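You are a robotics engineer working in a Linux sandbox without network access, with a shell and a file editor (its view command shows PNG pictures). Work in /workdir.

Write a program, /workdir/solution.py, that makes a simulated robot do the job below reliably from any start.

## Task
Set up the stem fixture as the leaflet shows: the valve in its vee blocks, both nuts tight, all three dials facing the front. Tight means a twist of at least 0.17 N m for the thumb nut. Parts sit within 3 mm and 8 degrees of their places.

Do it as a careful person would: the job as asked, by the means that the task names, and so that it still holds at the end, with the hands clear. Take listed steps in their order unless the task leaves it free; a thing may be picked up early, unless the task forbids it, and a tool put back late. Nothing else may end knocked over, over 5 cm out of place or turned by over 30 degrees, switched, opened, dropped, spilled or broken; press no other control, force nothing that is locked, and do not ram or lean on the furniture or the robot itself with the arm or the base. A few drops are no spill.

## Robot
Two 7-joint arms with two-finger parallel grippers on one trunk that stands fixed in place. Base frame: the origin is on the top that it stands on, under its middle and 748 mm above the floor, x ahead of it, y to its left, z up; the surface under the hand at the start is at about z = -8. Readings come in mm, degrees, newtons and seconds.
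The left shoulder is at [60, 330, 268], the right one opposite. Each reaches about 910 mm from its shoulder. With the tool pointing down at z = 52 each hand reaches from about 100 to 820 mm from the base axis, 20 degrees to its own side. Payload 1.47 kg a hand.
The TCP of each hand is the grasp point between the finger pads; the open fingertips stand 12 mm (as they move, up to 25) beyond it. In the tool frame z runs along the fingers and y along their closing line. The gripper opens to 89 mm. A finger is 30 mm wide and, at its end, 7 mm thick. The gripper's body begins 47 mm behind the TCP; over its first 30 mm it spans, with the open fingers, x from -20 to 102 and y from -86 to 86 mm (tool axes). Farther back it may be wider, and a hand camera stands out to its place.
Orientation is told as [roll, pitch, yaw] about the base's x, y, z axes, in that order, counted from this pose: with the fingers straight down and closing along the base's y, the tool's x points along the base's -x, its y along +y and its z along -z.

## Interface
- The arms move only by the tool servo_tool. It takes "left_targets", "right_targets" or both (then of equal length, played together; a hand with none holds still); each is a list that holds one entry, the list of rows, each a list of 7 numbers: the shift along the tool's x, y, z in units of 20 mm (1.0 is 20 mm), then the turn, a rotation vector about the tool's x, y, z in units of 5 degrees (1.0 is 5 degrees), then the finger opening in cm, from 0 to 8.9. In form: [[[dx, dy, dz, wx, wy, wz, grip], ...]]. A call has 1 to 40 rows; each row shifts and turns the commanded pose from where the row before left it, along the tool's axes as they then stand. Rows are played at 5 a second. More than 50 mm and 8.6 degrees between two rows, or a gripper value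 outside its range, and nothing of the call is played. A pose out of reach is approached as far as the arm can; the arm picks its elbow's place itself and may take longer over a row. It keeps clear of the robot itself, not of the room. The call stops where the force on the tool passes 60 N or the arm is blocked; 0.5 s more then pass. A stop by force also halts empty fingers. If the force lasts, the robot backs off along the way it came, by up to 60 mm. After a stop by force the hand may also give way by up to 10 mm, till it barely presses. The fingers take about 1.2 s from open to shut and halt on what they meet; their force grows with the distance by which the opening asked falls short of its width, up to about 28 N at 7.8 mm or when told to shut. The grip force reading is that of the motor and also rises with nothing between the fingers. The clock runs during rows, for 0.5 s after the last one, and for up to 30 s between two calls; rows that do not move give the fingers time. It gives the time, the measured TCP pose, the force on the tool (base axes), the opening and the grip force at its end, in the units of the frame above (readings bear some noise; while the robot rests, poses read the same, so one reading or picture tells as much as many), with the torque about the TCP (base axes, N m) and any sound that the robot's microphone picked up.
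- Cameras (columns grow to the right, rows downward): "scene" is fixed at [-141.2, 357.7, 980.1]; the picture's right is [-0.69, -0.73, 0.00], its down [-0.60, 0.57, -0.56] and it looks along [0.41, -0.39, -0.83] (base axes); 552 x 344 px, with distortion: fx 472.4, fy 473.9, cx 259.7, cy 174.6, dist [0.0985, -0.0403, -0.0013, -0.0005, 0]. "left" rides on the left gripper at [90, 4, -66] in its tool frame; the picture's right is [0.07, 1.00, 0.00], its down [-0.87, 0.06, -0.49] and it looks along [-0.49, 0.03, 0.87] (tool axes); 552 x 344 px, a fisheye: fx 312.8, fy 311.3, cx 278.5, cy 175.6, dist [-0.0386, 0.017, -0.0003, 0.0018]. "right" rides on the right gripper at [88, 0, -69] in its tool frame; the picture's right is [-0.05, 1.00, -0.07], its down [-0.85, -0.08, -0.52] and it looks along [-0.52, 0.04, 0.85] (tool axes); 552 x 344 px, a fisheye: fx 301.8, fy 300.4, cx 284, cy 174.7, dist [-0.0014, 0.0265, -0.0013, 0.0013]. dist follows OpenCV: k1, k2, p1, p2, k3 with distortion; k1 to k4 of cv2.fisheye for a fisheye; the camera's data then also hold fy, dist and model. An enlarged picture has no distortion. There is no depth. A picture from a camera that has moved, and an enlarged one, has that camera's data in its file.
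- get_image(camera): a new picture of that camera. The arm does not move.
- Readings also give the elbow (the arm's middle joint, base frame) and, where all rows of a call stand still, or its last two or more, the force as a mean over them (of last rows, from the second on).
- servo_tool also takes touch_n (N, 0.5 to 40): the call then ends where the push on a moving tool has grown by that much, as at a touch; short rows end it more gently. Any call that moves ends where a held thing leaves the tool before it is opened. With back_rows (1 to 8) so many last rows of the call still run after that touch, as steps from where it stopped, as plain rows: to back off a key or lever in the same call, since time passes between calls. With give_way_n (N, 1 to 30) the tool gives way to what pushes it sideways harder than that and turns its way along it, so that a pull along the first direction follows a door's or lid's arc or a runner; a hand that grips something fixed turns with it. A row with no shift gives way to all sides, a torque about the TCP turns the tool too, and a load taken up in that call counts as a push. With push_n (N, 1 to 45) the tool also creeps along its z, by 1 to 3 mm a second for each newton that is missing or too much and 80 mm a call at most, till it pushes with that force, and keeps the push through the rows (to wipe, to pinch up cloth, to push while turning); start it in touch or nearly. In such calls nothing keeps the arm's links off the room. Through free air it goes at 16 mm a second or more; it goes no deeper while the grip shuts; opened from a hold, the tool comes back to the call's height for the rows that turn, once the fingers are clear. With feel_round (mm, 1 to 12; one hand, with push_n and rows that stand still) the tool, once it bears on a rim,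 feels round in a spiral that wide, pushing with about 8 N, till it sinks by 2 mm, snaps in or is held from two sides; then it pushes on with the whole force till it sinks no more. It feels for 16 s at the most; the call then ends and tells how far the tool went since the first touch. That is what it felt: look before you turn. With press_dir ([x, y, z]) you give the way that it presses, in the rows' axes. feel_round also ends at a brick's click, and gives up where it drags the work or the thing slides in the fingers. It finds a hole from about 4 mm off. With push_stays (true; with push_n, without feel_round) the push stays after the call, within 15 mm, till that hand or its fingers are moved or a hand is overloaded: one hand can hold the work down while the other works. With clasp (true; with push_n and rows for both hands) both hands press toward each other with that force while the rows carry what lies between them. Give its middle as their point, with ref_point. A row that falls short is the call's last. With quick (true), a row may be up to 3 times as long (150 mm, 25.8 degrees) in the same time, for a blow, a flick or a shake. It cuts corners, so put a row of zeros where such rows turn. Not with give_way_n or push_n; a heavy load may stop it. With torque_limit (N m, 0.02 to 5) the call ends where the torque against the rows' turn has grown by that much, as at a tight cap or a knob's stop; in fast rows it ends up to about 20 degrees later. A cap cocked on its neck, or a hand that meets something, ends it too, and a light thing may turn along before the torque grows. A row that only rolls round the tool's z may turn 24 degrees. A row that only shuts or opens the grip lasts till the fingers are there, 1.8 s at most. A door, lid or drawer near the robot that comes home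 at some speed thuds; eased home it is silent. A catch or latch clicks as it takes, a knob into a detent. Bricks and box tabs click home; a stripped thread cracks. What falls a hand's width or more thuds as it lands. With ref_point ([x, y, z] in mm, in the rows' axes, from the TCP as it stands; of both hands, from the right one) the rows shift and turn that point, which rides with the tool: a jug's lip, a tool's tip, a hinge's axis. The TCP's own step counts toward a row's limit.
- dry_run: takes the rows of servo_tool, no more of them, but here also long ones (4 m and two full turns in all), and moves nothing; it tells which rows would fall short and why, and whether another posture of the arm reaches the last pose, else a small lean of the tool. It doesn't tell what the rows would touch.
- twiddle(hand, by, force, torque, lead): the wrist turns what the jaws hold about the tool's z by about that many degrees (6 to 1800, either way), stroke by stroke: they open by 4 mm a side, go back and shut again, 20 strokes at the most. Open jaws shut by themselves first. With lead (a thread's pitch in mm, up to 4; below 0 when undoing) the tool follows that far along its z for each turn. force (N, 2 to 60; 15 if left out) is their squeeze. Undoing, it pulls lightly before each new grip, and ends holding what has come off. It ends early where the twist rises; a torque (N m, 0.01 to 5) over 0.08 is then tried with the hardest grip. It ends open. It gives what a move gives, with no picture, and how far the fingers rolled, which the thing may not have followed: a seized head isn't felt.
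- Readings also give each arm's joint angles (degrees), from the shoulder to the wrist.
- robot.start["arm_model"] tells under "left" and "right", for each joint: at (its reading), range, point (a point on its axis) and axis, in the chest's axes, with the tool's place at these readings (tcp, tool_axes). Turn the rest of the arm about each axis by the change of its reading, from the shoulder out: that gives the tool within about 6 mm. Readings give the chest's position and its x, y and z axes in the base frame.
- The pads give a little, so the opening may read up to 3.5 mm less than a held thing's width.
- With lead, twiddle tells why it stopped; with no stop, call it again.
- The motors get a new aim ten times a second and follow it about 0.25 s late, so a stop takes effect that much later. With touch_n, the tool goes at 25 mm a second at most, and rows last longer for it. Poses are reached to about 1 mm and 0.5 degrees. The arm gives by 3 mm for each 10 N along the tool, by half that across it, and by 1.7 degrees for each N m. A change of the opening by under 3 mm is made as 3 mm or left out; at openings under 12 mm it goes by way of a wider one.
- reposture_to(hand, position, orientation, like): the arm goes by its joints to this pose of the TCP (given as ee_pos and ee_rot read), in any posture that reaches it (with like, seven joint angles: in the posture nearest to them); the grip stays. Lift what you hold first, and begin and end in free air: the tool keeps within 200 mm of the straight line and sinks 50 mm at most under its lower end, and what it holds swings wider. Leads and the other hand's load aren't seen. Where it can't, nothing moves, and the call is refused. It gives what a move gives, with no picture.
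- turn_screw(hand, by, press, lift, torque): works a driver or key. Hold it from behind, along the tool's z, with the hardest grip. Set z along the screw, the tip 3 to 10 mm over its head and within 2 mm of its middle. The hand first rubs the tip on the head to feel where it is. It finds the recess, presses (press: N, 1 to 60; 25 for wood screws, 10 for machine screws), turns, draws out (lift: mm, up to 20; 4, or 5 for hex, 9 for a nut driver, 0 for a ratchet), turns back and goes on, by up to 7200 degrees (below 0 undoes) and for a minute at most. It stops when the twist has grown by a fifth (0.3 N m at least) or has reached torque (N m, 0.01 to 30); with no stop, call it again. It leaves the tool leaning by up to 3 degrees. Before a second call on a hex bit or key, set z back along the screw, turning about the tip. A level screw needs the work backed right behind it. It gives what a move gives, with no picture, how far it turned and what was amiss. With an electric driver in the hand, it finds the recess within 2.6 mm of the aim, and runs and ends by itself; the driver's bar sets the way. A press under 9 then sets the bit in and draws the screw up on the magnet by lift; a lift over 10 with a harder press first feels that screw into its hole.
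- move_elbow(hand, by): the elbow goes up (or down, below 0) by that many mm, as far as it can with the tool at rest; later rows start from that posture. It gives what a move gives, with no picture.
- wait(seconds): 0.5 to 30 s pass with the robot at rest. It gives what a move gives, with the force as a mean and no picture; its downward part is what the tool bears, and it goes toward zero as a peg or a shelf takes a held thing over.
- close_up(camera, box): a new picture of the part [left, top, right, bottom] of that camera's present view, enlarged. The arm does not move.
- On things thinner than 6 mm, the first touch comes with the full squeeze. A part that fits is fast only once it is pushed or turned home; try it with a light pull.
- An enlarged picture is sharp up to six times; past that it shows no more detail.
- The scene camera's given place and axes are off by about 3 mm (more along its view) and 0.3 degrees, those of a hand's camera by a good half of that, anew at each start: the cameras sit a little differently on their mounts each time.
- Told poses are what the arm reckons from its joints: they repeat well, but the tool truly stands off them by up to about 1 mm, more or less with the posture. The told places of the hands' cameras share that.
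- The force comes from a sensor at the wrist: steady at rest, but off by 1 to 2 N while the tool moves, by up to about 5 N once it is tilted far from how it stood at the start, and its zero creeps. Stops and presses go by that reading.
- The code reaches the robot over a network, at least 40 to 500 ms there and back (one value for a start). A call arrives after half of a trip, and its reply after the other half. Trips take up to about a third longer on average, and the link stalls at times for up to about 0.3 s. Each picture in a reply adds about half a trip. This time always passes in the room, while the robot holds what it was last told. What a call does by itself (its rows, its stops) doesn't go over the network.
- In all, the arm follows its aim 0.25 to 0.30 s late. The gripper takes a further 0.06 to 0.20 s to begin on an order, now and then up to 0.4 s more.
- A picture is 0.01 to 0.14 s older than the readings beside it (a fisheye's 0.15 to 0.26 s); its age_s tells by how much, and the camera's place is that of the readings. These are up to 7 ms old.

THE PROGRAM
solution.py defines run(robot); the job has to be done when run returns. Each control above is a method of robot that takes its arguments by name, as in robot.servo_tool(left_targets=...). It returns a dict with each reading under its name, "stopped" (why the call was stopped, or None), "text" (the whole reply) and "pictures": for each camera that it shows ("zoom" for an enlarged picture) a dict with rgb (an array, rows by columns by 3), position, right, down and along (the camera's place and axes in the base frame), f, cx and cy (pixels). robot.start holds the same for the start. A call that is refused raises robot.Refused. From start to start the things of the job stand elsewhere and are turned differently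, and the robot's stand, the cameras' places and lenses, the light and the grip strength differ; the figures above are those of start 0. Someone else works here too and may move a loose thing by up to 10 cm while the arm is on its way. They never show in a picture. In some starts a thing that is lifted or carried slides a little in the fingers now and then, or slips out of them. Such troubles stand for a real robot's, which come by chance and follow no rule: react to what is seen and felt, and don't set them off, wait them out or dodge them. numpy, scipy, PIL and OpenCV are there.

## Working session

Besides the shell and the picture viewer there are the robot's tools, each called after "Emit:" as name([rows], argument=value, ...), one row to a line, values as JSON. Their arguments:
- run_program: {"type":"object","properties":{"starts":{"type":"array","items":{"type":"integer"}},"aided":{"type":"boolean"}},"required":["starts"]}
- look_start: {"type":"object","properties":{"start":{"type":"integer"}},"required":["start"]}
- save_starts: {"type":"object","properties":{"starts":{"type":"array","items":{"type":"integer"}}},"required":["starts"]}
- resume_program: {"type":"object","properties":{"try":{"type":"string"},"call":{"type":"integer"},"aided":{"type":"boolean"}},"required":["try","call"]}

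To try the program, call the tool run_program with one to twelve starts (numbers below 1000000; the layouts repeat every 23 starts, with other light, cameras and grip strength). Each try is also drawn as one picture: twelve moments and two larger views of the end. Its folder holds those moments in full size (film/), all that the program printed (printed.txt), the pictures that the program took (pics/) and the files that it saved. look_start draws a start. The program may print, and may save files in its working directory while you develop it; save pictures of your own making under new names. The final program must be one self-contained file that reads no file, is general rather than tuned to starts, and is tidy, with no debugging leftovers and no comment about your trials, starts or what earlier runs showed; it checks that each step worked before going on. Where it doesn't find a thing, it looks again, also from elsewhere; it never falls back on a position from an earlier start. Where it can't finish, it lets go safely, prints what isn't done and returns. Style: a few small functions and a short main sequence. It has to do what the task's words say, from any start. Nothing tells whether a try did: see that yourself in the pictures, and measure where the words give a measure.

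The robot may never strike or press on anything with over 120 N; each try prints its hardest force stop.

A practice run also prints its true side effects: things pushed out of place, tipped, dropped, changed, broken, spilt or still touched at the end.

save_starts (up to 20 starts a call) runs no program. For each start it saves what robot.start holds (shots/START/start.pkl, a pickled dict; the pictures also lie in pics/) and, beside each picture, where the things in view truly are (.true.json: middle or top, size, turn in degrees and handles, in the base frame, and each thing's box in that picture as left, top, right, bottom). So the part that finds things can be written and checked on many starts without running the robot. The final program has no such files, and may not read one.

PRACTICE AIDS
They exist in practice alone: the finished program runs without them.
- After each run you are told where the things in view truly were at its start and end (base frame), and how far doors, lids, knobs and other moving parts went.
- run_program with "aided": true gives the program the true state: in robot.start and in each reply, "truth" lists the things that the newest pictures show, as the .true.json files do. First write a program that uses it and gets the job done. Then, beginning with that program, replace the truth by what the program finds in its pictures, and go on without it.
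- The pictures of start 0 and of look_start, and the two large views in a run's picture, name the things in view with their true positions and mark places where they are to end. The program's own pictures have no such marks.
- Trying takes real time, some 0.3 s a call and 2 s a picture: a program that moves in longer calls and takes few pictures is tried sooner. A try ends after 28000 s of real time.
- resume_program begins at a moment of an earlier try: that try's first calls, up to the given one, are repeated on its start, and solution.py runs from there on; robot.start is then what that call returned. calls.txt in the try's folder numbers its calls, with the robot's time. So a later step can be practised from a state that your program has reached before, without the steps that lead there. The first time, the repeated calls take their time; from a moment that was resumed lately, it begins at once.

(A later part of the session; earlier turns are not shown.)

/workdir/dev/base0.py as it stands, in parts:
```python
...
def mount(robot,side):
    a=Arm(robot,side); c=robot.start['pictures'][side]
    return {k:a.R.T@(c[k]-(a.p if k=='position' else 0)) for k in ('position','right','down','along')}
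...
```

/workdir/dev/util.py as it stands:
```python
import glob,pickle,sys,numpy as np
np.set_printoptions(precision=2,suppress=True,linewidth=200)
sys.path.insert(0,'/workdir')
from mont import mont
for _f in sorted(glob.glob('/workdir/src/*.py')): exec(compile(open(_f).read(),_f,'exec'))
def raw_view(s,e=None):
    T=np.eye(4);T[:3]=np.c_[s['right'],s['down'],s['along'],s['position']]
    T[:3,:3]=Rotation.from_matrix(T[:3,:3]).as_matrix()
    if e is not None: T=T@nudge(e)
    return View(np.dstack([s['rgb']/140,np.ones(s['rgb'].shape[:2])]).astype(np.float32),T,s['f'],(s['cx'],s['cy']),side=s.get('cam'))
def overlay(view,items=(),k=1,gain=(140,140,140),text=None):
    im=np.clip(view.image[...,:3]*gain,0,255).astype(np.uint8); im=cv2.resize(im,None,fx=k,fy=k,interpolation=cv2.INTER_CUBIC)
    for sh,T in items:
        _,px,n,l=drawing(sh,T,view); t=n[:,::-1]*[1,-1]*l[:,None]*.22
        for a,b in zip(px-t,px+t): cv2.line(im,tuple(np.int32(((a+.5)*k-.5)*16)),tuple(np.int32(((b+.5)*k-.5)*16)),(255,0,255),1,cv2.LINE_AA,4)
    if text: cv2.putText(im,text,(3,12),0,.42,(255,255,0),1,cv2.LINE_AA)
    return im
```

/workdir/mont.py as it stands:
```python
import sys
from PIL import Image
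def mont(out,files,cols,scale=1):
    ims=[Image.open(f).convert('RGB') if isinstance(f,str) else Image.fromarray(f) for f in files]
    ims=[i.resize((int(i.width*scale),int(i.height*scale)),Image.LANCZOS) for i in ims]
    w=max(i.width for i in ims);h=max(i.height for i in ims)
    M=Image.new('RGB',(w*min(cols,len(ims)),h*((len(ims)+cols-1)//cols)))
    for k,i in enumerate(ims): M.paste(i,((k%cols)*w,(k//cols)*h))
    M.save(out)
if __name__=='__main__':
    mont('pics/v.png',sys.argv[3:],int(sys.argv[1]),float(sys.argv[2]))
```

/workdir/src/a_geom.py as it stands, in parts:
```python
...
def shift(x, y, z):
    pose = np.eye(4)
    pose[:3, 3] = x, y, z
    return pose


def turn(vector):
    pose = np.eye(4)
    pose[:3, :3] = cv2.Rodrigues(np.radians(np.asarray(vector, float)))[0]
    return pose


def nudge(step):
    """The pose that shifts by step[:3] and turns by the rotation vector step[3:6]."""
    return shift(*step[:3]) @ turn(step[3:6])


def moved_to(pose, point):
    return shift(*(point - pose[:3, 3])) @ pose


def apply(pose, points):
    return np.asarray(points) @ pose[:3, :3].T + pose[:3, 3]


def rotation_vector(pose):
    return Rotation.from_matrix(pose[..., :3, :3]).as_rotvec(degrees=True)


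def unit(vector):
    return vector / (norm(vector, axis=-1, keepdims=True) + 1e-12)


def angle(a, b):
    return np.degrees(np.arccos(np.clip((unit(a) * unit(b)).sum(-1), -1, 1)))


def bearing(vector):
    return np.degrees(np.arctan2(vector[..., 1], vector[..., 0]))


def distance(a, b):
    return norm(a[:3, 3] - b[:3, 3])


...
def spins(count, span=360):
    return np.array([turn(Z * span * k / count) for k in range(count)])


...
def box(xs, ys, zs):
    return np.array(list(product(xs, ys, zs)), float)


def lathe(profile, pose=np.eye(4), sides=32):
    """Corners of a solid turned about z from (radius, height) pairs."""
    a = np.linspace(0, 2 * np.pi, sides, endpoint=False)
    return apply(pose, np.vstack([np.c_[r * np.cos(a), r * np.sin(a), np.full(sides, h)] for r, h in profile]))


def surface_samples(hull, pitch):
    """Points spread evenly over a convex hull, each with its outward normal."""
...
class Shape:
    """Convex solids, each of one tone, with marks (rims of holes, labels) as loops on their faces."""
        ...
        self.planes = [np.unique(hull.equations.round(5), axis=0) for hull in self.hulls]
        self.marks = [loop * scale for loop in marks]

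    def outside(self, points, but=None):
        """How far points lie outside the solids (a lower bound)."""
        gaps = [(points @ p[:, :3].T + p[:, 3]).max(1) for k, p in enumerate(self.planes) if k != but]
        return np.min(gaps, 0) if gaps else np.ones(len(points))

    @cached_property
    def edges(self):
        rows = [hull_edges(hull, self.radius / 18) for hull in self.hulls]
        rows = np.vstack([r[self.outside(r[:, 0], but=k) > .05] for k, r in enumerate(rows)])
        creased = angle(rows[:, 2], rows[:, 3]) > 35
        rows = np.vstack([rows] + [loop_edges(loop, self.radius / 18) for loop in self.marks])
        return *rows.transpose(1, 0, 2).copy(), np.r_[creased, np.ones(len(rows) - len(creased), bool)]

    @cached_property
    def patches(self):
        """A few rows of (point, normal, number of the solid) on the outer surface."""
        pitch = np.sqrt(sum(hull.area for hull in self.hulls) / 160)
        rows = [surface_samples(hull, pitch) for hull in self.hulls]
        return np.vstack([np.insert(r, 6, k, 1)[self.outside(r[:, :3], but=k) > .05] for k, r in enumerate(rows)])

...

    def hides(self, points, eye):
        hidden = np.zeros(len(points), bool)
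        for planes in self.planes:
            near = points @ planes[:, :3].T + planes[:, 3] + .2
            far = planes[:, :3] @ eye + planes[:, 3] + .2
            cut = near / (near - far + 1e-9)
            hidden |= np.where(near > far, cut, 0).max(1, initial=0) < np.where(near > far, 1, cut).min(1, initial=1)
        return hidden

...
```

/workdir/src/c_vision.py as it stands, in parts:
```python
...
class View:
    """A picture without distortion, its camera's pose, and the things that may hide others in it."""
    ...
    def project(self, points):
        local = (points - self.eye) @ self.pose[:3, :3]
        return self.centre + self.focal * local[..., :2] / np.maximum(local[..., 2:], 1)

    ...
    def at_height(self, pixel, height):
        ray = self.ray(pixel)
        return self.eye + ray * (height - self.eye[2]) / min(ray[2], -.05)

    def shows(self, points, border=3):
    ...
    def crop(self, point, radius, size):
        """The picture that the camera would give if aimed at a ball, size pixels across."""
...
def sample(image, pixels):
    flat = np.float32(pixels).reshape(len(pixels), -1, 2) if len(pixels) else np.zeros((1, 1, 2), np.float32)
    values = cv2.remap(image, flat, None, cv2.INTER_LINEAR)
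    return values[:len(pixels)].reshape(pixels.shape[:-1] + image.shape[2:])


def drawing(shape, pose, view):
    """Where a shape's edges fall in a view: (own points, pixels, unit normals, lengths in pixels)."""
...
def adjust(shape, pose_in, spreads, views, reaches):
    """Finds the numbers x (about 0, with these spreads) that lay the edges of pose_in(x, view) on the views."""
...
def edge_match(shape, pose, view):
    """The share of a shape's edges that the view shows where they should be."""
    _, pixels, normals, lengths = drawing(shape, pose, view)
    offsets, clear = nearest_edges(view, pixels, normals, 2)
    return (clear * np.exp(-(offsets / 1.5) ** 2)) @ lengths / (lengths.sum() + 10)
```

View /workdir/pics/v.png

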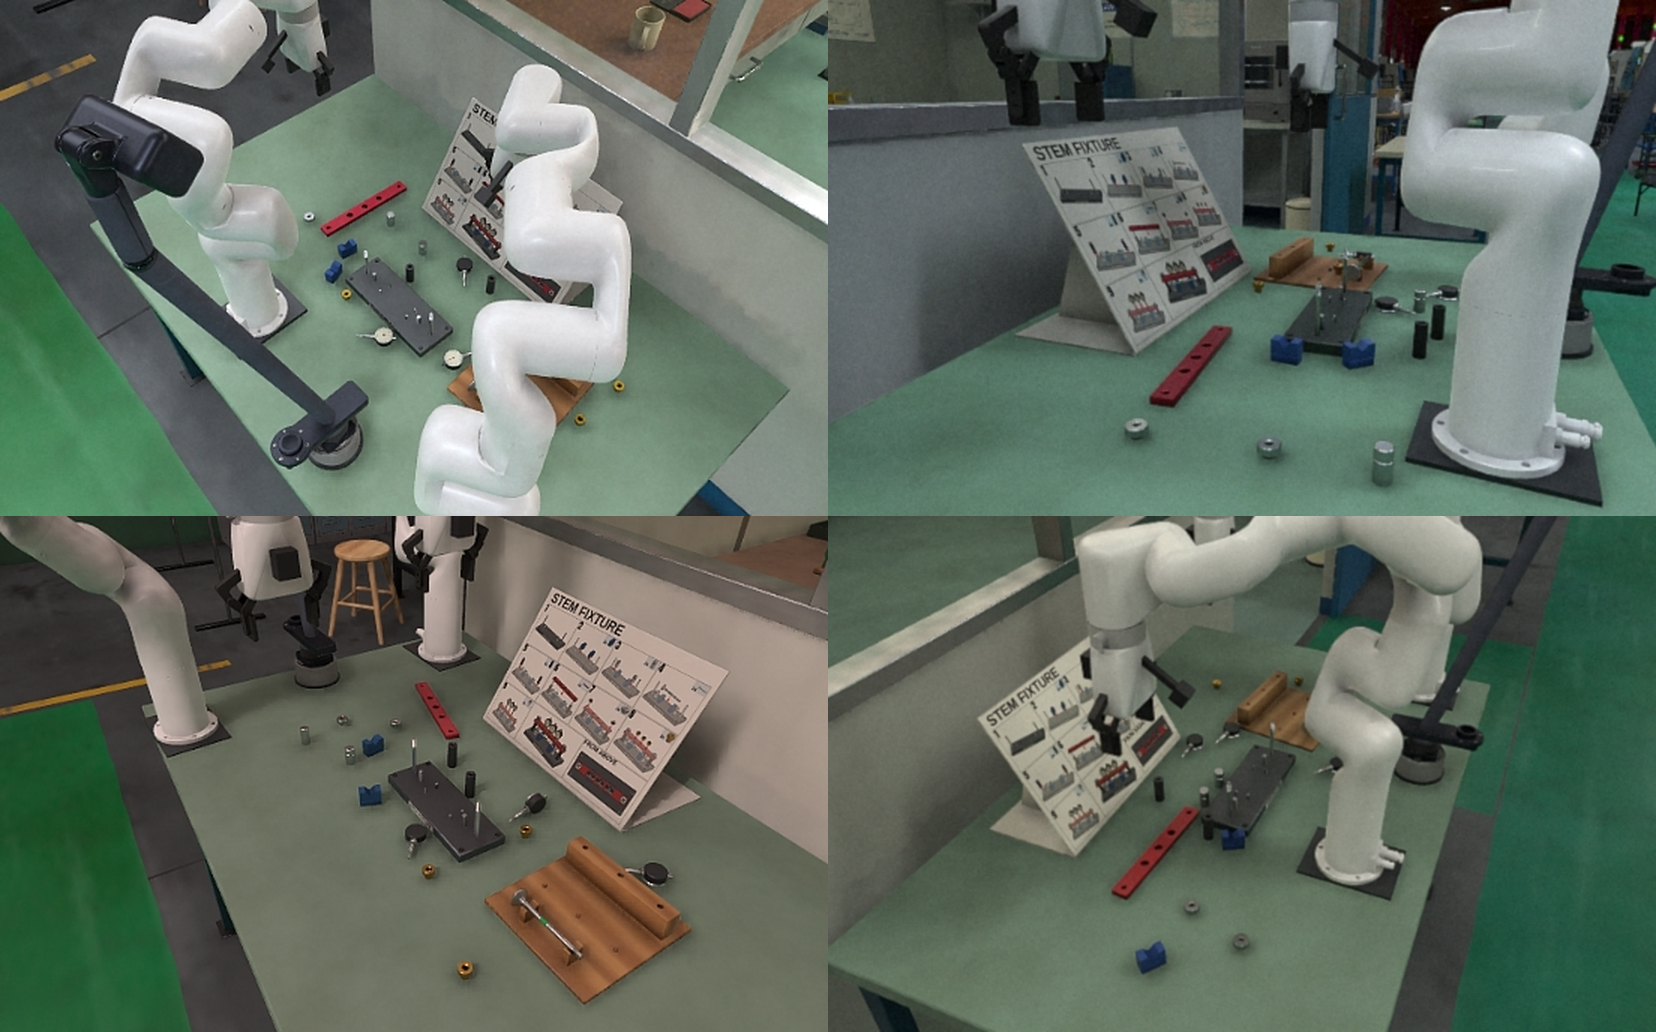

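```bash
cd /workdir; python3 - <<'E'
s=open('src/a_geom.py').read()
a=s.index("    @cached_property\n    def skin"); b=s.index("    def hides")
s=s[:a]+'''    @cached_property
    def skin(self):
        """Points all over the surface, closer together on the small solids."""
        pitches = [np.clip(np.sqrt(hull.area) / 16, 3, 9) for hull in self.hulls]
        return np.vstack([self.corners] + [surface_samples(h, p)[:, :3] for h, p in zip(self.hulls, pitches)])

'''+s[b:]
s+='''@dataclass(eq=False)
class Thing:
    name: str
    shape: Shape
    pose: np.ndarray
    fixed: bool = False

    @property
    def middle(self):
        return apply(self.pose, self.shape.middle)


'''
open('src/a_geom.py','w').write(s)
E
cat > src/b_kit.py <<'E'
# ---------------------------------------------------------------- the kit, at scale 1
# The plate's x runs to the right and its y to the back as seen from the front, the side with the label.
# A dial's z runs up its stem and it faces along its -y. The valve's head lies along its z.

PLATE_TOP, PIN_TOP, STOP_PIN_TOP, STUD_TOP = 15.2, 28., 40.9, 95.
STUDS, STOP_PINS, VEE_PINS, GAUGE_HOLES = (-104.9, 104.9), (-79., 67.7), (-42.9, 42.9), (-42.9, 0., 42.9)
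BRIDGE_TOP = PLATE_TOP + 49.7 + 11.4
SAME, ON_SIDE, UPSIDE_DOWN = np.eye(4), turn(90 * Y), turn(180 * Y)


def ring(radius, height, pose=SAME):
    return lathe([(radius, height)], pose)


def pin(x, y, radius, top, chamfer):
    return 'steel', lathe([(radius, PLATE_TOP), (radius, top - chamfer), (radius - chamfer, top)], shift(x, y, 0), 16)


def rod(*profile):
    return 'steel', lathe(profile, sides=16)


def vee_half(side):
    section = (0, -15.8), (19.6, -15.8), (19.6, 15.8), (9.1, 15.8), (0, 6.8)
    return 'blue', np.array([(x, side * y, z) for x in (-9.4, 9.4) for y, z in section])


DRAWINGS = {
    'plate': ([('dark', box([-126.4, 126.4], [-46.7, 46.7], [0, PLATE_TOP]))]
              + [pin(x, 0, 3.7, STUD_TOP, .9) for x in STUDS] + [pin(x, 0, 3.7, STOP_PIN_TOP, .6) for x in STOP_PINS]
              + [pin(x, y, 2.25, PIN_TOP, .6) for x in VEE_PINS for y in (-12.15, 12.15)]
              + [('dark', lathe([(4.8, PLATE_TOP), (4.8, 19.1)], shift(x, y, 0) @ turn(30 * Z), 6))
                 for x in (-116.7, 116.7) for y in (-36.4, 36.4)],
              [np.array([[-42, -46.7, 2.5], [42, -46.7, 2.5], [42, -46.7, 12], [-42, -46.7, 12]])]),
    'tray': ([('wood', box([-102.5, 102.5], [-106, 106], [0, 7.5])), ('wood', box([-94, 94], [53, 79.7], [7.5, 47]))]
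             + [('wood', lathe([(2.8, 7.5), (2.8, 15)], shift(x, -13.5, 0), 12)) for x in (-70.3, 0, 70.3)]
             + [('wood', np.array([(x + dx, -74.2 + side * y, z) for dx in (-5, 5)
                                   for y, z in ((0, 7.5), (13, 7.5), (13, 33), (9.5, 33), (0, 23.5))]))
                for x in (-40, 46) for side in (-1, 1)],
             [ring(4.7, 47, shift(x, 66.2, 0)) for x in (-70.3, 0, 70.3)]),
    'leaflet': ([('paper', apply(turn(60 * X), box([-202.5, 202.5], [0, 289], [-.5, 0])))], []),
    'vee block': ([vee_half(-1), vee_half(1)], [ring(3.9, 15.8, shift(0, y, 0) @ UPSIDE_DOWN) for y in (-12.15, 12.15)]),
    'end stop': ([('steel', lathe([(9.5, -18.65), (9.5, 17.5), (8.33, 18.65)]))],
                 [ring(9.5, 6.6), ring(5.3, 18.65, UPSIDE_DOWN)]),
    'valve': ([rod((3, -63), (3, 1.2)), ('green', lathe([(3.1, 1.2), (3.1, 10)], sides=16)), rod((3, 10), (3, 49)),
               rod((3, 49), (7.3, 56.2)), ('steel', lathe([(7.3, 56.2), (15.8, 61.2), (15.8, 63)]))],
              [ring(3.1, z * side, pose) for z in (1.2, 10) for side, pose in ((1, SAME), (-1, UPSIDE_DOWN))]),
    'pillar': ([('dark', lathe([(8.7, -24.85), (9.2, -24.35), (9.2, 24.35), (8.7, 24.85)]))],
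               [ring(5.35, 24.85, pose) for pose in (SAME, UPSIDE_DOWN)]),
    'bridge': ([('red', box([-118.4, 118.4], [-14.8, 14.8], [-5.7, 5.7]))],
               [ring(5.4 if x in STUDS else 7.8, 5.7, shift(x, 0, 0) @ pose)
                for x in STUDS + GAUGE_HOLES for pose in (SAME, UPSIDE_DOWN)]),
    'nut': ([('steel', lathe([(12, -1.9), (11.5, 7.15)])), ('steel', lathe([(7.8, -7.15), (7.8, -1.9)]))],
            [ring(5, 7.15, pose) for pose in (SAME, UPSIDE_DOWN)]),
    'bush': ([('brass', lathe([(10.3, 1.7), (10.3, 9), (9.8, 9.5)])), ('brass', lathe([(6.3, -9.5), (6.4, 1.7)]))],
             [ring(5.4, 9.5), ring(4.3, 9.5, UPSIDE_DOWN)]),
    'dial': ([('dark', lathe([(17.7, -8.9), (17.7, 5.2)], turn(90 * X))),
              ('paper', lathe([(19, 5.2), (19, 7.9), (18, 8.9)], turn(90 * X))),
              rod((2.5, 17), (2.5, 25.2)), rod((6.4, -17.6), (6.4, -22.2)),
              rod((3.8, -22.2), (3.8, -43), (1.7, -46)), rod((1.7, -46), (1.7, -57.5), (.8, -60))],
             [ring(1.9, 8.9, turn(90 * X))]),
}
COUNTS = {'vee block': 2, 'end stop': 2, 'valve': 1, 'pillar': 2, 'bridge': 1, 'nut': 2, 'bush': 3, 'dial': 3}
ROUND = 'end stop', 'valve', 'pillar', 'nut', 'bush'

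# The ways in which a part can lie, from the handiest to the least handy.
RESTS = {
    'vee block': [SAME, ON_SIDE, turn(90 * X), UPSIDE_DOWN],
    'end stop': [SAME, ON_SIDE, UPSIDE_DOWN],
    'valve': [turn(84 * Y), ON_SIDE, UPSIDE_DOWN],
    'pillar': [SAME, ON_SIDE],
    'bridge': [SAME, turn(90 * X)],
    'nut': [SAME, ON_SIDE, UPSIDE_DOWN, turn(52 * Y)],
    'bush': [SAME, ON_SIDE, UPSIDE_DOWN, turn(71 * Y)],
    'dial': [turn(75 * Y), turn(75 * Y) @ turn(180 * Z), turn(-90 * X), turn(90 * X)],
}

# Where a part can be gripped: the middle between the pads, the closing line's bearing, the width,
# and the half sizes of the patch that a pad can touch (across and along the part's z).
GRIPS = {
    'vee block': [(0, 90, 39.2, 9, 15.8), (0, 0, 18.8, 19, 15.8)],
    'end stop': [(0, 90, 19, 0, 18)],
    'valve': [(z, 90, 6, 0, 15) for z in (-8, 4, 14, 28)],
    'pillar': [(0, 90, 18.4, 0, 24.3)],
    'bridge': [(0, 90, 29.6, 60, 5.7)],
    'nut': [(2.6, 90, 23.6, 0, 4.5), (-4.5, 90, 15.6, 0, 2.6)],
    'bush': [(5.5, 90, 20.4, 0, 3.8), (-3.9, 90, 12.7, 0, 5.5)],
    'dial': [(0, 90, 17.8, 12, 16), (0, 0, 37, 8.8, 0)],
}


@lru_cache
def shape_of(name, scale):
    return Shape(*DRAWINGS[name], scale)


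def symmetries(name):
    """The turns that leave a part looking the same."""
    turns = spins(24 if name in ROUND else 1 if name == 'dial' else 2)
    return np.vstack([turns, turns @ UPSIDE_DOWN]) if name in ('pillar', 'bridge') else turns


def resting_turns(name, count=36):
    """The orientations in which to look for a thing."""
    rests = RESTS.get(name, [SAME])
    if name == 'dial':
        rests = rests + [SAME] + [ON_SIDE @ turn(roll * Z) for roll in (45, 135, 225, 315)]
    return [spin @ rest for rest in rests for spin in spins(1 if name in ROUND and abs(rest[2, 2]) > .99 else count)]


E
cat > src/d_find.py <<'E'
# ---------------------------------------------------------------- finding things in a picture

TONES = 'table', 'dark', 'steel', 'paper', 'blue', 'red', 'green', 'brass', 'wood'


def ramp(value, zero, one):
    return np.clip((value - zero) / (one - zero), 0, 1)


def tone_likeness(colours):
    """How well colours, given as multiples of the table's colour, suit each of the TONES."""
    r, g, b = np.moveaxis(np.log(colours[..., :3] + .04), -1, 0)
    redder, bluer, light = r - g, b - g, (r + g + b) / 3
    plain = ramp(redder, .75, .5) * ramp(redder, -.35, -.15) * ramp(bluer, .65, .45) * ramp(bluer, -.4, -.2)
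    grey = plain * ramp(redder + bluer, .05, .2)
    return np.stack([ramp(np.hypot(redder, bluer), .2, .1) * ramp(light, -1, -.7),
                     plain * ramp(light - .25 * grey, -.4, -.8),
                     np.maximum(grey, .4 * plain) * ramp(light, -1.1, -.6),
                     grey * ramp(light, -.4, -.1),
                     ramp(bluer - redder, .35, .6),
                     ramp(redder, .7, 1) * ramp(bluer, -.4, -.15),
                     ramp(redder + bluer, -.3, -.7) * ramp(redder, 0, -.2),
                     ramp(bluer, -.4, -.8) * ramp(redder, -.1, .1),
                     ramp(redder, .3, .5) * ramp(redder, 1.3, 1.1) * ramp(bluer, -.05, -.25)], -1)


def surface_tones(shape, pose, view):
    """Pixels on the surface that a view sees of a shape, their tones' numbers and their weights."""
    eye = apply(inv(pose), view.eye)
    points, normals, solids = np.split(shape.patches, [3, 6], 1)
    facing = (unit(eye - points) * normals).sum(1)
    seen = np.flatnonzero(facing > .2)
    seen = seen[~shape.hides(points[seen], eye) & view.shows(apply(pose, points[seen]))]
    tones = np.array([TONES.index(tone) for tone in shape.tones])[solids[seen, 0].astype(int)]
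    return view.project(apply(pose, points[seen])), tones, facing[seen] / (facing[seen].sum() + 1)


def match(shape, pose, views):
    """From 0 to 1: how well the edges and colours in the views agree with a shape at this pose."""
    scores = []
    for view in views:
        pixels, tones, weights = surface_tones(shape, pose, view)
        likeness = tone_likeness(sample(view.image, pixels))[np.arange(len(tones)), tones]
        scores.append(edge_match(shape, pose, view) * min(1, .15 + 1.3 * likeness @ weights))
    return np.mean(scores)


def framed(views, shape, pose, size=180):
    """The views cut down to a shape, no finer than they are sharp."""
    middle, radius = apply(pose, shape.middle), 1.2 * shape.radius + 4
    return [v.crop(middle, radius, int(min(size, 2.6 * radius * v.focal / norm(middle - v.eye)))) for v in views]


def slide(shape, poses, view, slack):
    """Slides each pose across a view by up to slack; gives (score, pose) at its best place, the best first."""
    cell = max(.7, shape.radius / 30)
    steps = int(slack / cell) + 1
    size = 2 * (int(1.5 * shape.radius / cell) + steps + 3)
    view = view.crop(apply(poses[0], shape.middle), size * cell / 2, size)
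    view.screens = []
    strength = norm(view.slopes, axis=2, keepdims=True)
    directions = np.exp(2j * np.pi * np.arange(12) / 12)
    alike = np.maximum(unit(view.slopes) @ np.float32([directions.real, directions.imag]), 0)
    edges = cv2.dilate(alike ** 2 * strength ** 2 / (strength ** 2 + 4 * FAINT_EDGE ** 2), np.ones((3, 3)))
    maps = np.ascontiguousarray(np.dstack([cv2.blur(edges, (3, 3)), tone_likeness(view.image)]).transpose(2, 1, 0))
    windows = sliding_window_view(maps, (2 * steps + 1,) * 2, axis=(1, 2))
    found = []
    for pose in poses:
        _, pixels, normals, lengths = drawing(shape, pose, view)
        spots, tones, weights = surface_tones(shape, pose, view)
        layers = np.r_[np.round(bearing(normals) / 15).astype(int) % 12, tones + 12]
        u, v = np.clip(np.round(np.vstack([pixels, spots])).astype(int) - steps, 0, windows.shape[1] - 1).T
        scores = np.tensordot(np.float32(np.r_[lengths / (lengths.sum() + 20), .6 * weights]), windows[layers, u, v], 1)
        middle = apply(pose, shape.middle)
        pixel = view.project(middle) + np.unravel_index(scores.argmax(), scores.shape) - steps
        found.append((scores.max() / 1.6, shift(*(view.at_height(pixel, middle[2]) - middle)) @ pose))
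    return sorted(found, key=lambda pair: -pair[0])


def refine(shape, pose, views, spreads, axes=SAME):
    """Fits a pose to the views, within spreads along and about the given axes; gives (match, pose)."""
    for size, reaches in ((90, (4, 3, 2)), (200 if shape.radius < 40 else 330, (4, 3, 2, 2))):
        pivot, cuts = moved_to(axes, apply(pose, shape.middle)), framed(views, shape, pose, size)
        local = inv(pivot) @ pose
        pose = pivot @ nudge(adjust(shape, lambda x, _: pivot @ nudge(x) @ local, spreads, cuts, reaches)) @ local
    return match(shape, pose, cuts), pose


def laid(shape, orientation, point):
    """The pose of a shape that has this orientation and rests on a level face at a point."""
    corners, middle = apply(orientation, shape.corners), apply(orientation, shape.middle)
    return shift(*(point - [middle[0], middle[1], corners[:, 2].min()])) @ orientation


def peaks(image, spacing, least):
    """Pixels of an image's local maxima, the highest first."""
    v, u = np.nonzero((image >= cv2.dilate(image, np.ones((spacing, spacing)))) & (image > least))
    return np.c_[u, v][np.argsort(-image[v, u])].astype(float)


def find_by_tone(name, shape, tone, view, floor, slack=70):
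    """Looks for a large thing where its tone gathers; gives the best (match, pose)."""
    pixel_size = (view.eye[2] - floor) / view.focal
    spread = np.sqrt(sum(h.area for h, t in zip(shape.hulls, shape.tones) if t == tone)) / 6 / pixel_size
    likeness = cv2.GaussianBlur(tone_likeness(view.image)[..., TONES.index(tone)] * view.image[..., 3], (0, 0), spread)
    found = []
    for pixel in peaks(likeness, int(4 * spread) + 3, .25)[:3]:
        point = view.at_height(pixel, floor + shape.patches[:, 2].mean().clip(0)) * [1, 1, 0] + floor * Z
        found += slide(shape, [laid(shape, o, point) for o in resting_turns(name, 60)], view, slack)
    found.sort(key=lambda pair: -pair[0])
    return best_of(refine(shape, pose, [view], LYING) for _, pose in found[:5])


def best_of(pairs):
    return max(pairs, key=lambda pair: pair[0], default=(0, None))


LYING, FREE = (8, 8, 4, .01, .01, 8), (8, 8, 8, 10, 10, 10)


E
cat > src/e_arm.py <<'E'
# ---------------------------------------------------------------- obstacles

class Relief:
    """The height of the highest thing over each spot, also with everything widened by each of the MARGINS."""
    CELL, CORNER, SIZE, MARGINS = 1.5, np.array([-300, -1000]), np.array([960, 1340]), (1, 3, 8)

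    def __init__(self, things, floor):
        heights = np.full(self.SIZE, floor, np.float32)
        for thing in things:
            for corners, planes in zip(thing.shape.solids, thing.shape.planes):
                self.raise_to(heights, apply(thing.pose, corners), planes @ inv(thing.pose))
        self.maps = [cv2.dilate(heights, cv2.getStructuringElement(cv2.MORPH_ELLIPSE, (2 * m + 1,) * 2))
                     for m in self.MARGINS]

    def raise_to(self, heights, corners, planes):
        cells = np.round((corners[:, :2] - self.CORNER) / self.CELL).astype(np.int32)
        low, high = np.clip([cells.min(0), cells.max(0)], 0, self.SIZE - 1)
        shadow = np.zeros(high - low + 1, np.uint8)
        cv2.fillConvexPoly(shadow, cv2.convexHull(np.int32(cells - low)[:, ::-1].copy()), 1)
        cells, roof = np.argwhere(shadow) + low, planes[planes[:, 2] > .05]
        top = (-((cells * self.CELL + self.CORNER) @ roof[:, :2].T + roof[:, 3]) / roof[:, 2]).min(1)
        heights[tuple(cells.T)] = np.maximum(heights[tuple(cells.T)], top)

    def headroom(self, poses, points):
        """For each margin and pose: how far the points, carried by that pose, stay above everything."""
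        placed = np.float32(poses)[:, :3] @ np.float32(np.c_[points, np.ones(len(points))].T)
        i, j = (np.clip((placed[:, k] - self.CORNER[k]) / self.CELL + .5, 0, self.SIZE[k] - 1).astype(int) for k in (0, 1))
        return np.array([(placed[:, 2] - heights[i, j]).min(1) for heights in self.maps])

    def crowding(self, poses, points):
        """A cost for each pose that grows as the points come near things, and is infinite if they touch."""
        tight, near, wide = self.headroom(poses, points)
        return np.where(tight < 1.2, np.inf, 1.5 * (near < 1.2) + .3 * (wide < 1.2) + .6 * ramp(near, 4, 1.2))


def robot_body(shoulders):
    """The feet of the arms and the mast between them."""
    solids = [lathe([(56, -10), (50, 60)]), box([-90, 80], [-28, 28], [60, 102]),
              np.vstack([ring(20, 100), ring(20, 700, shift(-220, 0, 0))])]
    for x, y, _ in shoulders:
        solids += [box([x - 88, x + 84], [y - 70, y + 70], [-10, 1]), lathe([(64, 0), (64, 14)], shift(x, y, 0)),
                   lathe([(50, 0), (52, 330)], shift(x, y, 0))]
    return Thing('robot', Shape([('dark', solid) for solid in solids]), SAME, True)


# ---------------------------------------------------------------- the hands

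DOWN = UPSIDE_DOWN


class Mishap(Exception):
    """A step did not go as planned."""


def fingertip(opening):
    """How far the fingertips stand beyond the TCP."""
    return np.sqrt(55 ** 2 - (opening / 2 - 9) ** 2) - 30


@lru_cache(64)
def fingers(narrow, wide):
    """The room that the fingers take up between two openings."""
    inner, outer, tip = narrow / 2, wide / 2, max(fingertip(narrow), fingertip(wide))
    knuckle = (inner + 3, tip - 42), (outer + 18, tip - 41), (min(outer + 62, 86), tip - 68), (86, -77), (12, -77)
    solids = [box([-15.5, 15.5], [inner, outer + 7], [tip - 44, tip]),
              box([-8, 8], [inner + 7, outer + 13], [tip - 44, tip - 8]),
              np.array([(x, y, z) for x in (-15, 15) for y, z in knuckle])]
    return Shape([('dark', solid * [1, side, 1]) for solid in solids for side in (-1, 1)])


def between(a, b, step, degrees=8.):
    """Poses on the straight way from a to b, without a."""
    rotation = rotation_vector(inv(a) @ b)
    count = int(max(distance(a, b) / step, norm(rotation) / degrees)) + 1
    return [moved_to(a @ turn(rotation * t), a[:3, 3] * (1 - t) + b[:3, 3] * t) for t in np.arange(1, count + 1) / count]


class Hand:
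    def __init__(self, robot, side):
        self.robot, self.side, self.outward = robot, side, 1 if side == 'left' else -1
        self.read(robot.start)
        self.opening, self.lens = self.width, robot.start['pictures'][side]
        self.mount = inv(self.pose) @ camera_pose(self.lens)
        self.mount_error, self.table_colour = SAME, None
        self.shoulder = np.add(robot.start['chest position'], robot.start['arm_model'][side]['point'][0])
        camera = box([-18, 22], [-22, 22], [-36, 17]) + self.mount[:3, 3]
        self.body = Shape([('dark', np.vstack([box([-22, 22], [-60, 60], [-47]), box([-40, 40], [-62, 62], [-95, -150])])),
                           ('dark', camera), ('dark', np.vstack([camera[::2], box([35], [-12, 12], [-110, -150])])),
                           ('dark', lathe([(48, -150), (52, -290)], sides=12))])

    def read(self, reply):
        self.reply, self.width = reply, reply[f'{self.side}_grip_width']
        tilt = Rotation.from_euler('xyz', reply[f'{self.side}_ee_rot'], degrees=True).as_rotvec(degrees=True)
        self.pose = shift(*reply[f'{self.side}_ee_pos']) @ turn(tilt) @ DOWN
        self.force = np.array(reply[f'{self.side}_wrist_force'])
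        self.roll = reply[f'{self.side}_joint angles'][6] * self.outward

    def rows(self, poses):
        steps = inv([self.pose, *poses[:-1]]) @ poses
        return np.c_[steps[:, :3, 3] / 20, rotation_vector(steps) / 5, np.full(len(steps), self.opening / 10)].tolist()

    def play(self, poses, **options):
        """Moves through the poses; tells whether it got through without a stop."""
        rows = self.rows(poses)
        for first in range(0, len(rows), 40):
            self.read(self.robot.servo_tool(**{f'{self.side}_targets': [rows[first:first + 40]]}, **options))
            if self.reply['stopped']:
                return False
        return True

    def move(self, pose, step=40., **options):
        return self.play(between(self.pose, pose, step), **options)

    def rise(self, height, step=25., **options):
        return self.move(shift(0, 0, height) @ self.pose, step, **options)

    def rest(self, seconds=.5):
        self.read(self.robot.wait(seconds=seconds))

    def grip(self, opening):
        self.opening = min(opening, 88.)
        self.play([self.pose])

    def reaches(self, poses):
        """Asks the robot whether the arm can follow these poses from where it is."""
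        chosen = np.unique(np.linspace(0, len(poses) - 1, 40).round().astype(int))
        try:
            reply = self.robot.dry_run(**{f'{self.side}_targets': [self.rows(np.array(poses)[chosen])]})
        except self.robot.Refused:
            return False
        return 'every row is in reach' in reply['text']

    def skin(self, narrow, wide):
        return np.vstack([fingers(round(narrow), round(wide)).skin, self.body.skin])

    def posture(self, poses):
        """Bearing from the shoulder, lean from straight down and wrist roll (0: camera outward) of tool poses."""
        heading = bearing(poses[:, :3, 3] - 200 * poses[:, :3, 2] - self.shoulder)
        local = Rotation.from_euler('z', -heading, degrees=True).as_matrix() @ poses[:, :3, :3]
        lean = unit(np.cross(-Z, local[:, :, 2])) * angle(-Z, local[:, :, 2])[:, None]
        return heading, lean, bearing(Rotation.from_rotvec(-lean, degrees=True).apply(local[:, :, 0].copy()))

    def strain(self, poses):
        """A cost for each tool pose that grows toward the arm's limits, and is infinite beyond them."""
        _, lean, roll = self.posture(poses)
        wrist = poses[:, :3, 3] - 247 * poses[:, :3, 2] - self.shoulder
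        stretch, out, tilt = norm(wrist, axis=1), norm(wrist[:, :2], axis=1), norm(lean, axis=1)
        cost = (stretch / 1500 + 3 * ramp(stretch, 640, 730) + 3 * ramp(out, 260, 130) + (tilt / 50) ** 2
                + (roll / 200) ** 2 + 2 * ramp(abs(roll) + abs(lean[:, 0]), 140, 200))
        return np.where((stretch > 730) | (out < 120) | (tilt > 68), np.inf, cost)

    def route(self, start, roll, goal, relief, skin):
        """Poses that lead from above start to above goal over everything, or None."""
        ends = np.array([start, goal])
        headings, leans, rolls = self.posture(ends)
        rolls[0] += 360 * round((roll - rolls[0]) / 360)
        offsets = ends[:, :3, 3] - self.shoulder
        ends = np.c_[headings, leans, rolls, bearing(offsets), norm(offsets[:, :2], axis=1), offsets[:, 2]]
        count = int(max(distance(start, goal) / 30, norm(np.diff(leans, axis=0)) / 5, np.ptp(headings + rolls) / 6.5)) + 1
        poses = np.array([shift(*self.shoulder + apply(turn(v[5] * Z), [v[6], 0, v[7]]))
                          @ turn(v[0] * Z) @ turn(v[1:4]) @ turn((v[4] + 180) * Z) @ DOWN
                          for v in np.linspace(*ends, 3 * count + 1)])
        tight, _, wide = relief.headroom(poses, skin)
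        needed = poses[:, 2, 3] + np.maximum(0, 22 - np.maximum(wide, tight - 90))
        needed = sliding_window_view(np.pad(needed, 3, 'edge'), 7).max(1)
        poses[:, 2, 3] = np.minimum(np.maximum.accumulate(needed), np.maximum.accumulate(needed[::-1])[::-1])
        return list(poses[::3]) if needed.max() < 560 else None

    def follow(self, poses):
        steps = [pose for a, b in zip([self.pose] + poses, poses) for pose in between(a, b, 46, 8.4)]
        if not self.play(steps):
            raise Mishap(self.reply['stopped'])

    def picture(self, point, radius):
        """An enlarged picture of the ball about a point, in multiples of the table's colour, without the fingers."""
        local = apply(inv(self.pose @ self.mount), point)
        middle = [self.lens['cx'], self.lens['cy']] + unit(local[:2]) * np.radians(angle(local, Z)) * self.lens['f']
        half, size = max(22, self.lens['f'] * np.arctan(radius / norm(local))), np.array(self.lens['rgb'].shape[1::-1])
        window = np.r_[np.clip(middle - half, 0, size - 40), np.clip(middle + half, 40, size)]
        shot = self.robot.close_up(camera=self.side, box=window.astype(int).tolist())['pictures']['zoom']
        view = View(None, camera_pose(shot) @ self.mount_error, shot['f'], (shot['cx'], shot['cy']), side=self.side)
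        tool = camera_pose(shot) @ inv(self.mount)
        own = fingers(round(self.width), round(self.width)).solids + self.body.solids[:1] if self.opening else []
        free = ~covered(view, [apply(tool, solid) for solid in own], shot['rgb'].shape[:2], 3)
        if self.table_colour is None:
            self.table_colour = commonest_colour(shot['rgb'][free])
        view.image = np.dstack([shot['rgb'] / self.table_colour, free]).astype(np.float32)
        return view


def camera_pose(shot):
    axes = Rotation.from_matrix(np.c_[shot['right'], shot['down'], shot['along']])
    return shift(*shot['position']) @ turn(axes.as_rotvec(degrees=True))


def covered(view, solids, size, margin):
    """The pixels that convex solids cover, widened by a margin in mm."""
    mask = np.zeros(size, np.uint8)
    for corners in solids:
        outline = cv2.convexHull(np.clip(view.project(corners), -2e4, 2e4).astype(np.int32))
        cv2.fillConvexPoly(mask, outline, 1)
        cv2.polylines(mask, [outline], True, 1, int(2 * margin * view.focal / norm(corners.mean(0) - view.eye)) + 1)
    return mask > 0


def commonest_colour(colours):
    logs = np.log(colours[colours.min(1) > 30][::7] + 1.)
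    hues = logs[:, [0, 2]] - logs[:, [1]]
    alike = norm(hues - hues[::150, None], axis=2) < .06
    return np.exp(np.median(logs[alike[alike.sum(1).argmax()]], 0))


E
cat > t5.py <<'E'
exec(open('dev/util.py').read())
import time
ims=[]
for st in (0,2,7,31):
    S=pickle.load(open(f'runs/007_start{st}/shots.pkl','rb'))
    for s in (S[0],S[3]):
        v=raw_view(s); T=shift(*s['p']);T[:3,:3]=s['R']
        free=~covered(v,[apply(T,x) for x in fingers(89,89).solids+[np.vstack([box([-22, 22], [-60, 60], [-47]), box([-40, 40], [-62, 62], [-95, -150])])]],(552,552),3)
        c=commonest_colour(s['rgb'][free]); v.image=np.dstack([s['rgb']/c,free]).astype(np.float32); it=[];t=time.time();o=''
        for nm,tone in (('plate','dark'),('leaflet','paper'),('tray','wood'),('bridge','red')):
            sh=shape_of(nm,1.02); sc,P=find_by_tone(nm,sh,tone,v,-5)
            if P is not None: it.append((sh,P)); o+=f'{nm} {sc:.2f} {P[:3,3].round()} {bearing(P[:3,0]):.0f}| '
        print(st,c.round(),o,round(time.time()-t,1))
        im=overlay(v,it,gain=c); im[~free]//=2; ims.append(im)
mont('pics/v.png',ims,4,.85)
E
export OMP_NUM_THREADS=1 OPENBLAS_NUM_THREADS=1; python3 t5.py
```

```text
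0 [106. 123.  99.] plate 0.48 [320. -56.  -7.] -88| leaflet 0.88 [571. -14.  -5.] -87| tray 0.64 [ 365. -383.   -7.] -72| bridge 0.66 [444.  97.  -2.] -74|  1.1
0 [104. 129. 108.] plate 0.50 [318. -59.  -5.] -88| leaflet 0.44 [737.  50.  -5.] 78| tray 0.62 [ 361. -382.  -12.] -72| bridge 0.70 [441.  99.  -1.] 106|  1.0
2 [116. 125. 113.] plate 0.37 [313. -97.  -3.] 90| leaflet 0.55 [535. -41.  -3.] -90| tray 0.49 [ 310. -422.   -7.] 92| bridge 0.70 [483. 352.   3.] 124|  0.9
2 [134. 135. 117.] plate 0.49 [ 307. -107.    0.] -91| leaflet 0.35 [684.  61.  -5.] 90| tray 0.46 [ 298. -421.  -12.] -178| bridge 0.44 [477. 339.  10.] 124|  0.9
7 [ 89. 121. 101.] plate 0.49 [ 302. -187.   -1.] -91| leaflet 0.31 [ 496. -142.   -5.] -89| tray 0.58 [ 340. -491.   -8.] -90| bridge 0.79 [442. 264.   3.] 109|  1.0
7 [ 89. 134. 120.] plate 0.21 [-112.   52.   -5.] -11| leaflet 0.51 [ 494. -248.   -6.] -89| tray 0.49 [ 331. -486.   -2.] 179| bridge 0.78 [443. 262.   3.] -72|  0.9
31 [119. 138. 100.] plate 0.67 [ 286. -162.   -5.] -95| leaflet 0.21 [  7. 459.  -5.] 132| tray 0.31 [ 275. -463.   -5.] -90| bridge 0.82 [475.  55.   0.] 175|  0.9
31 [125. 144. 103.] plate 0.70 [ 283. -163.   -1.] -96| leaflet 0.45 [ 485. -255.   -2.] -92| bridge 0.88 [475.  51.   1.] 175|  0.9
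```

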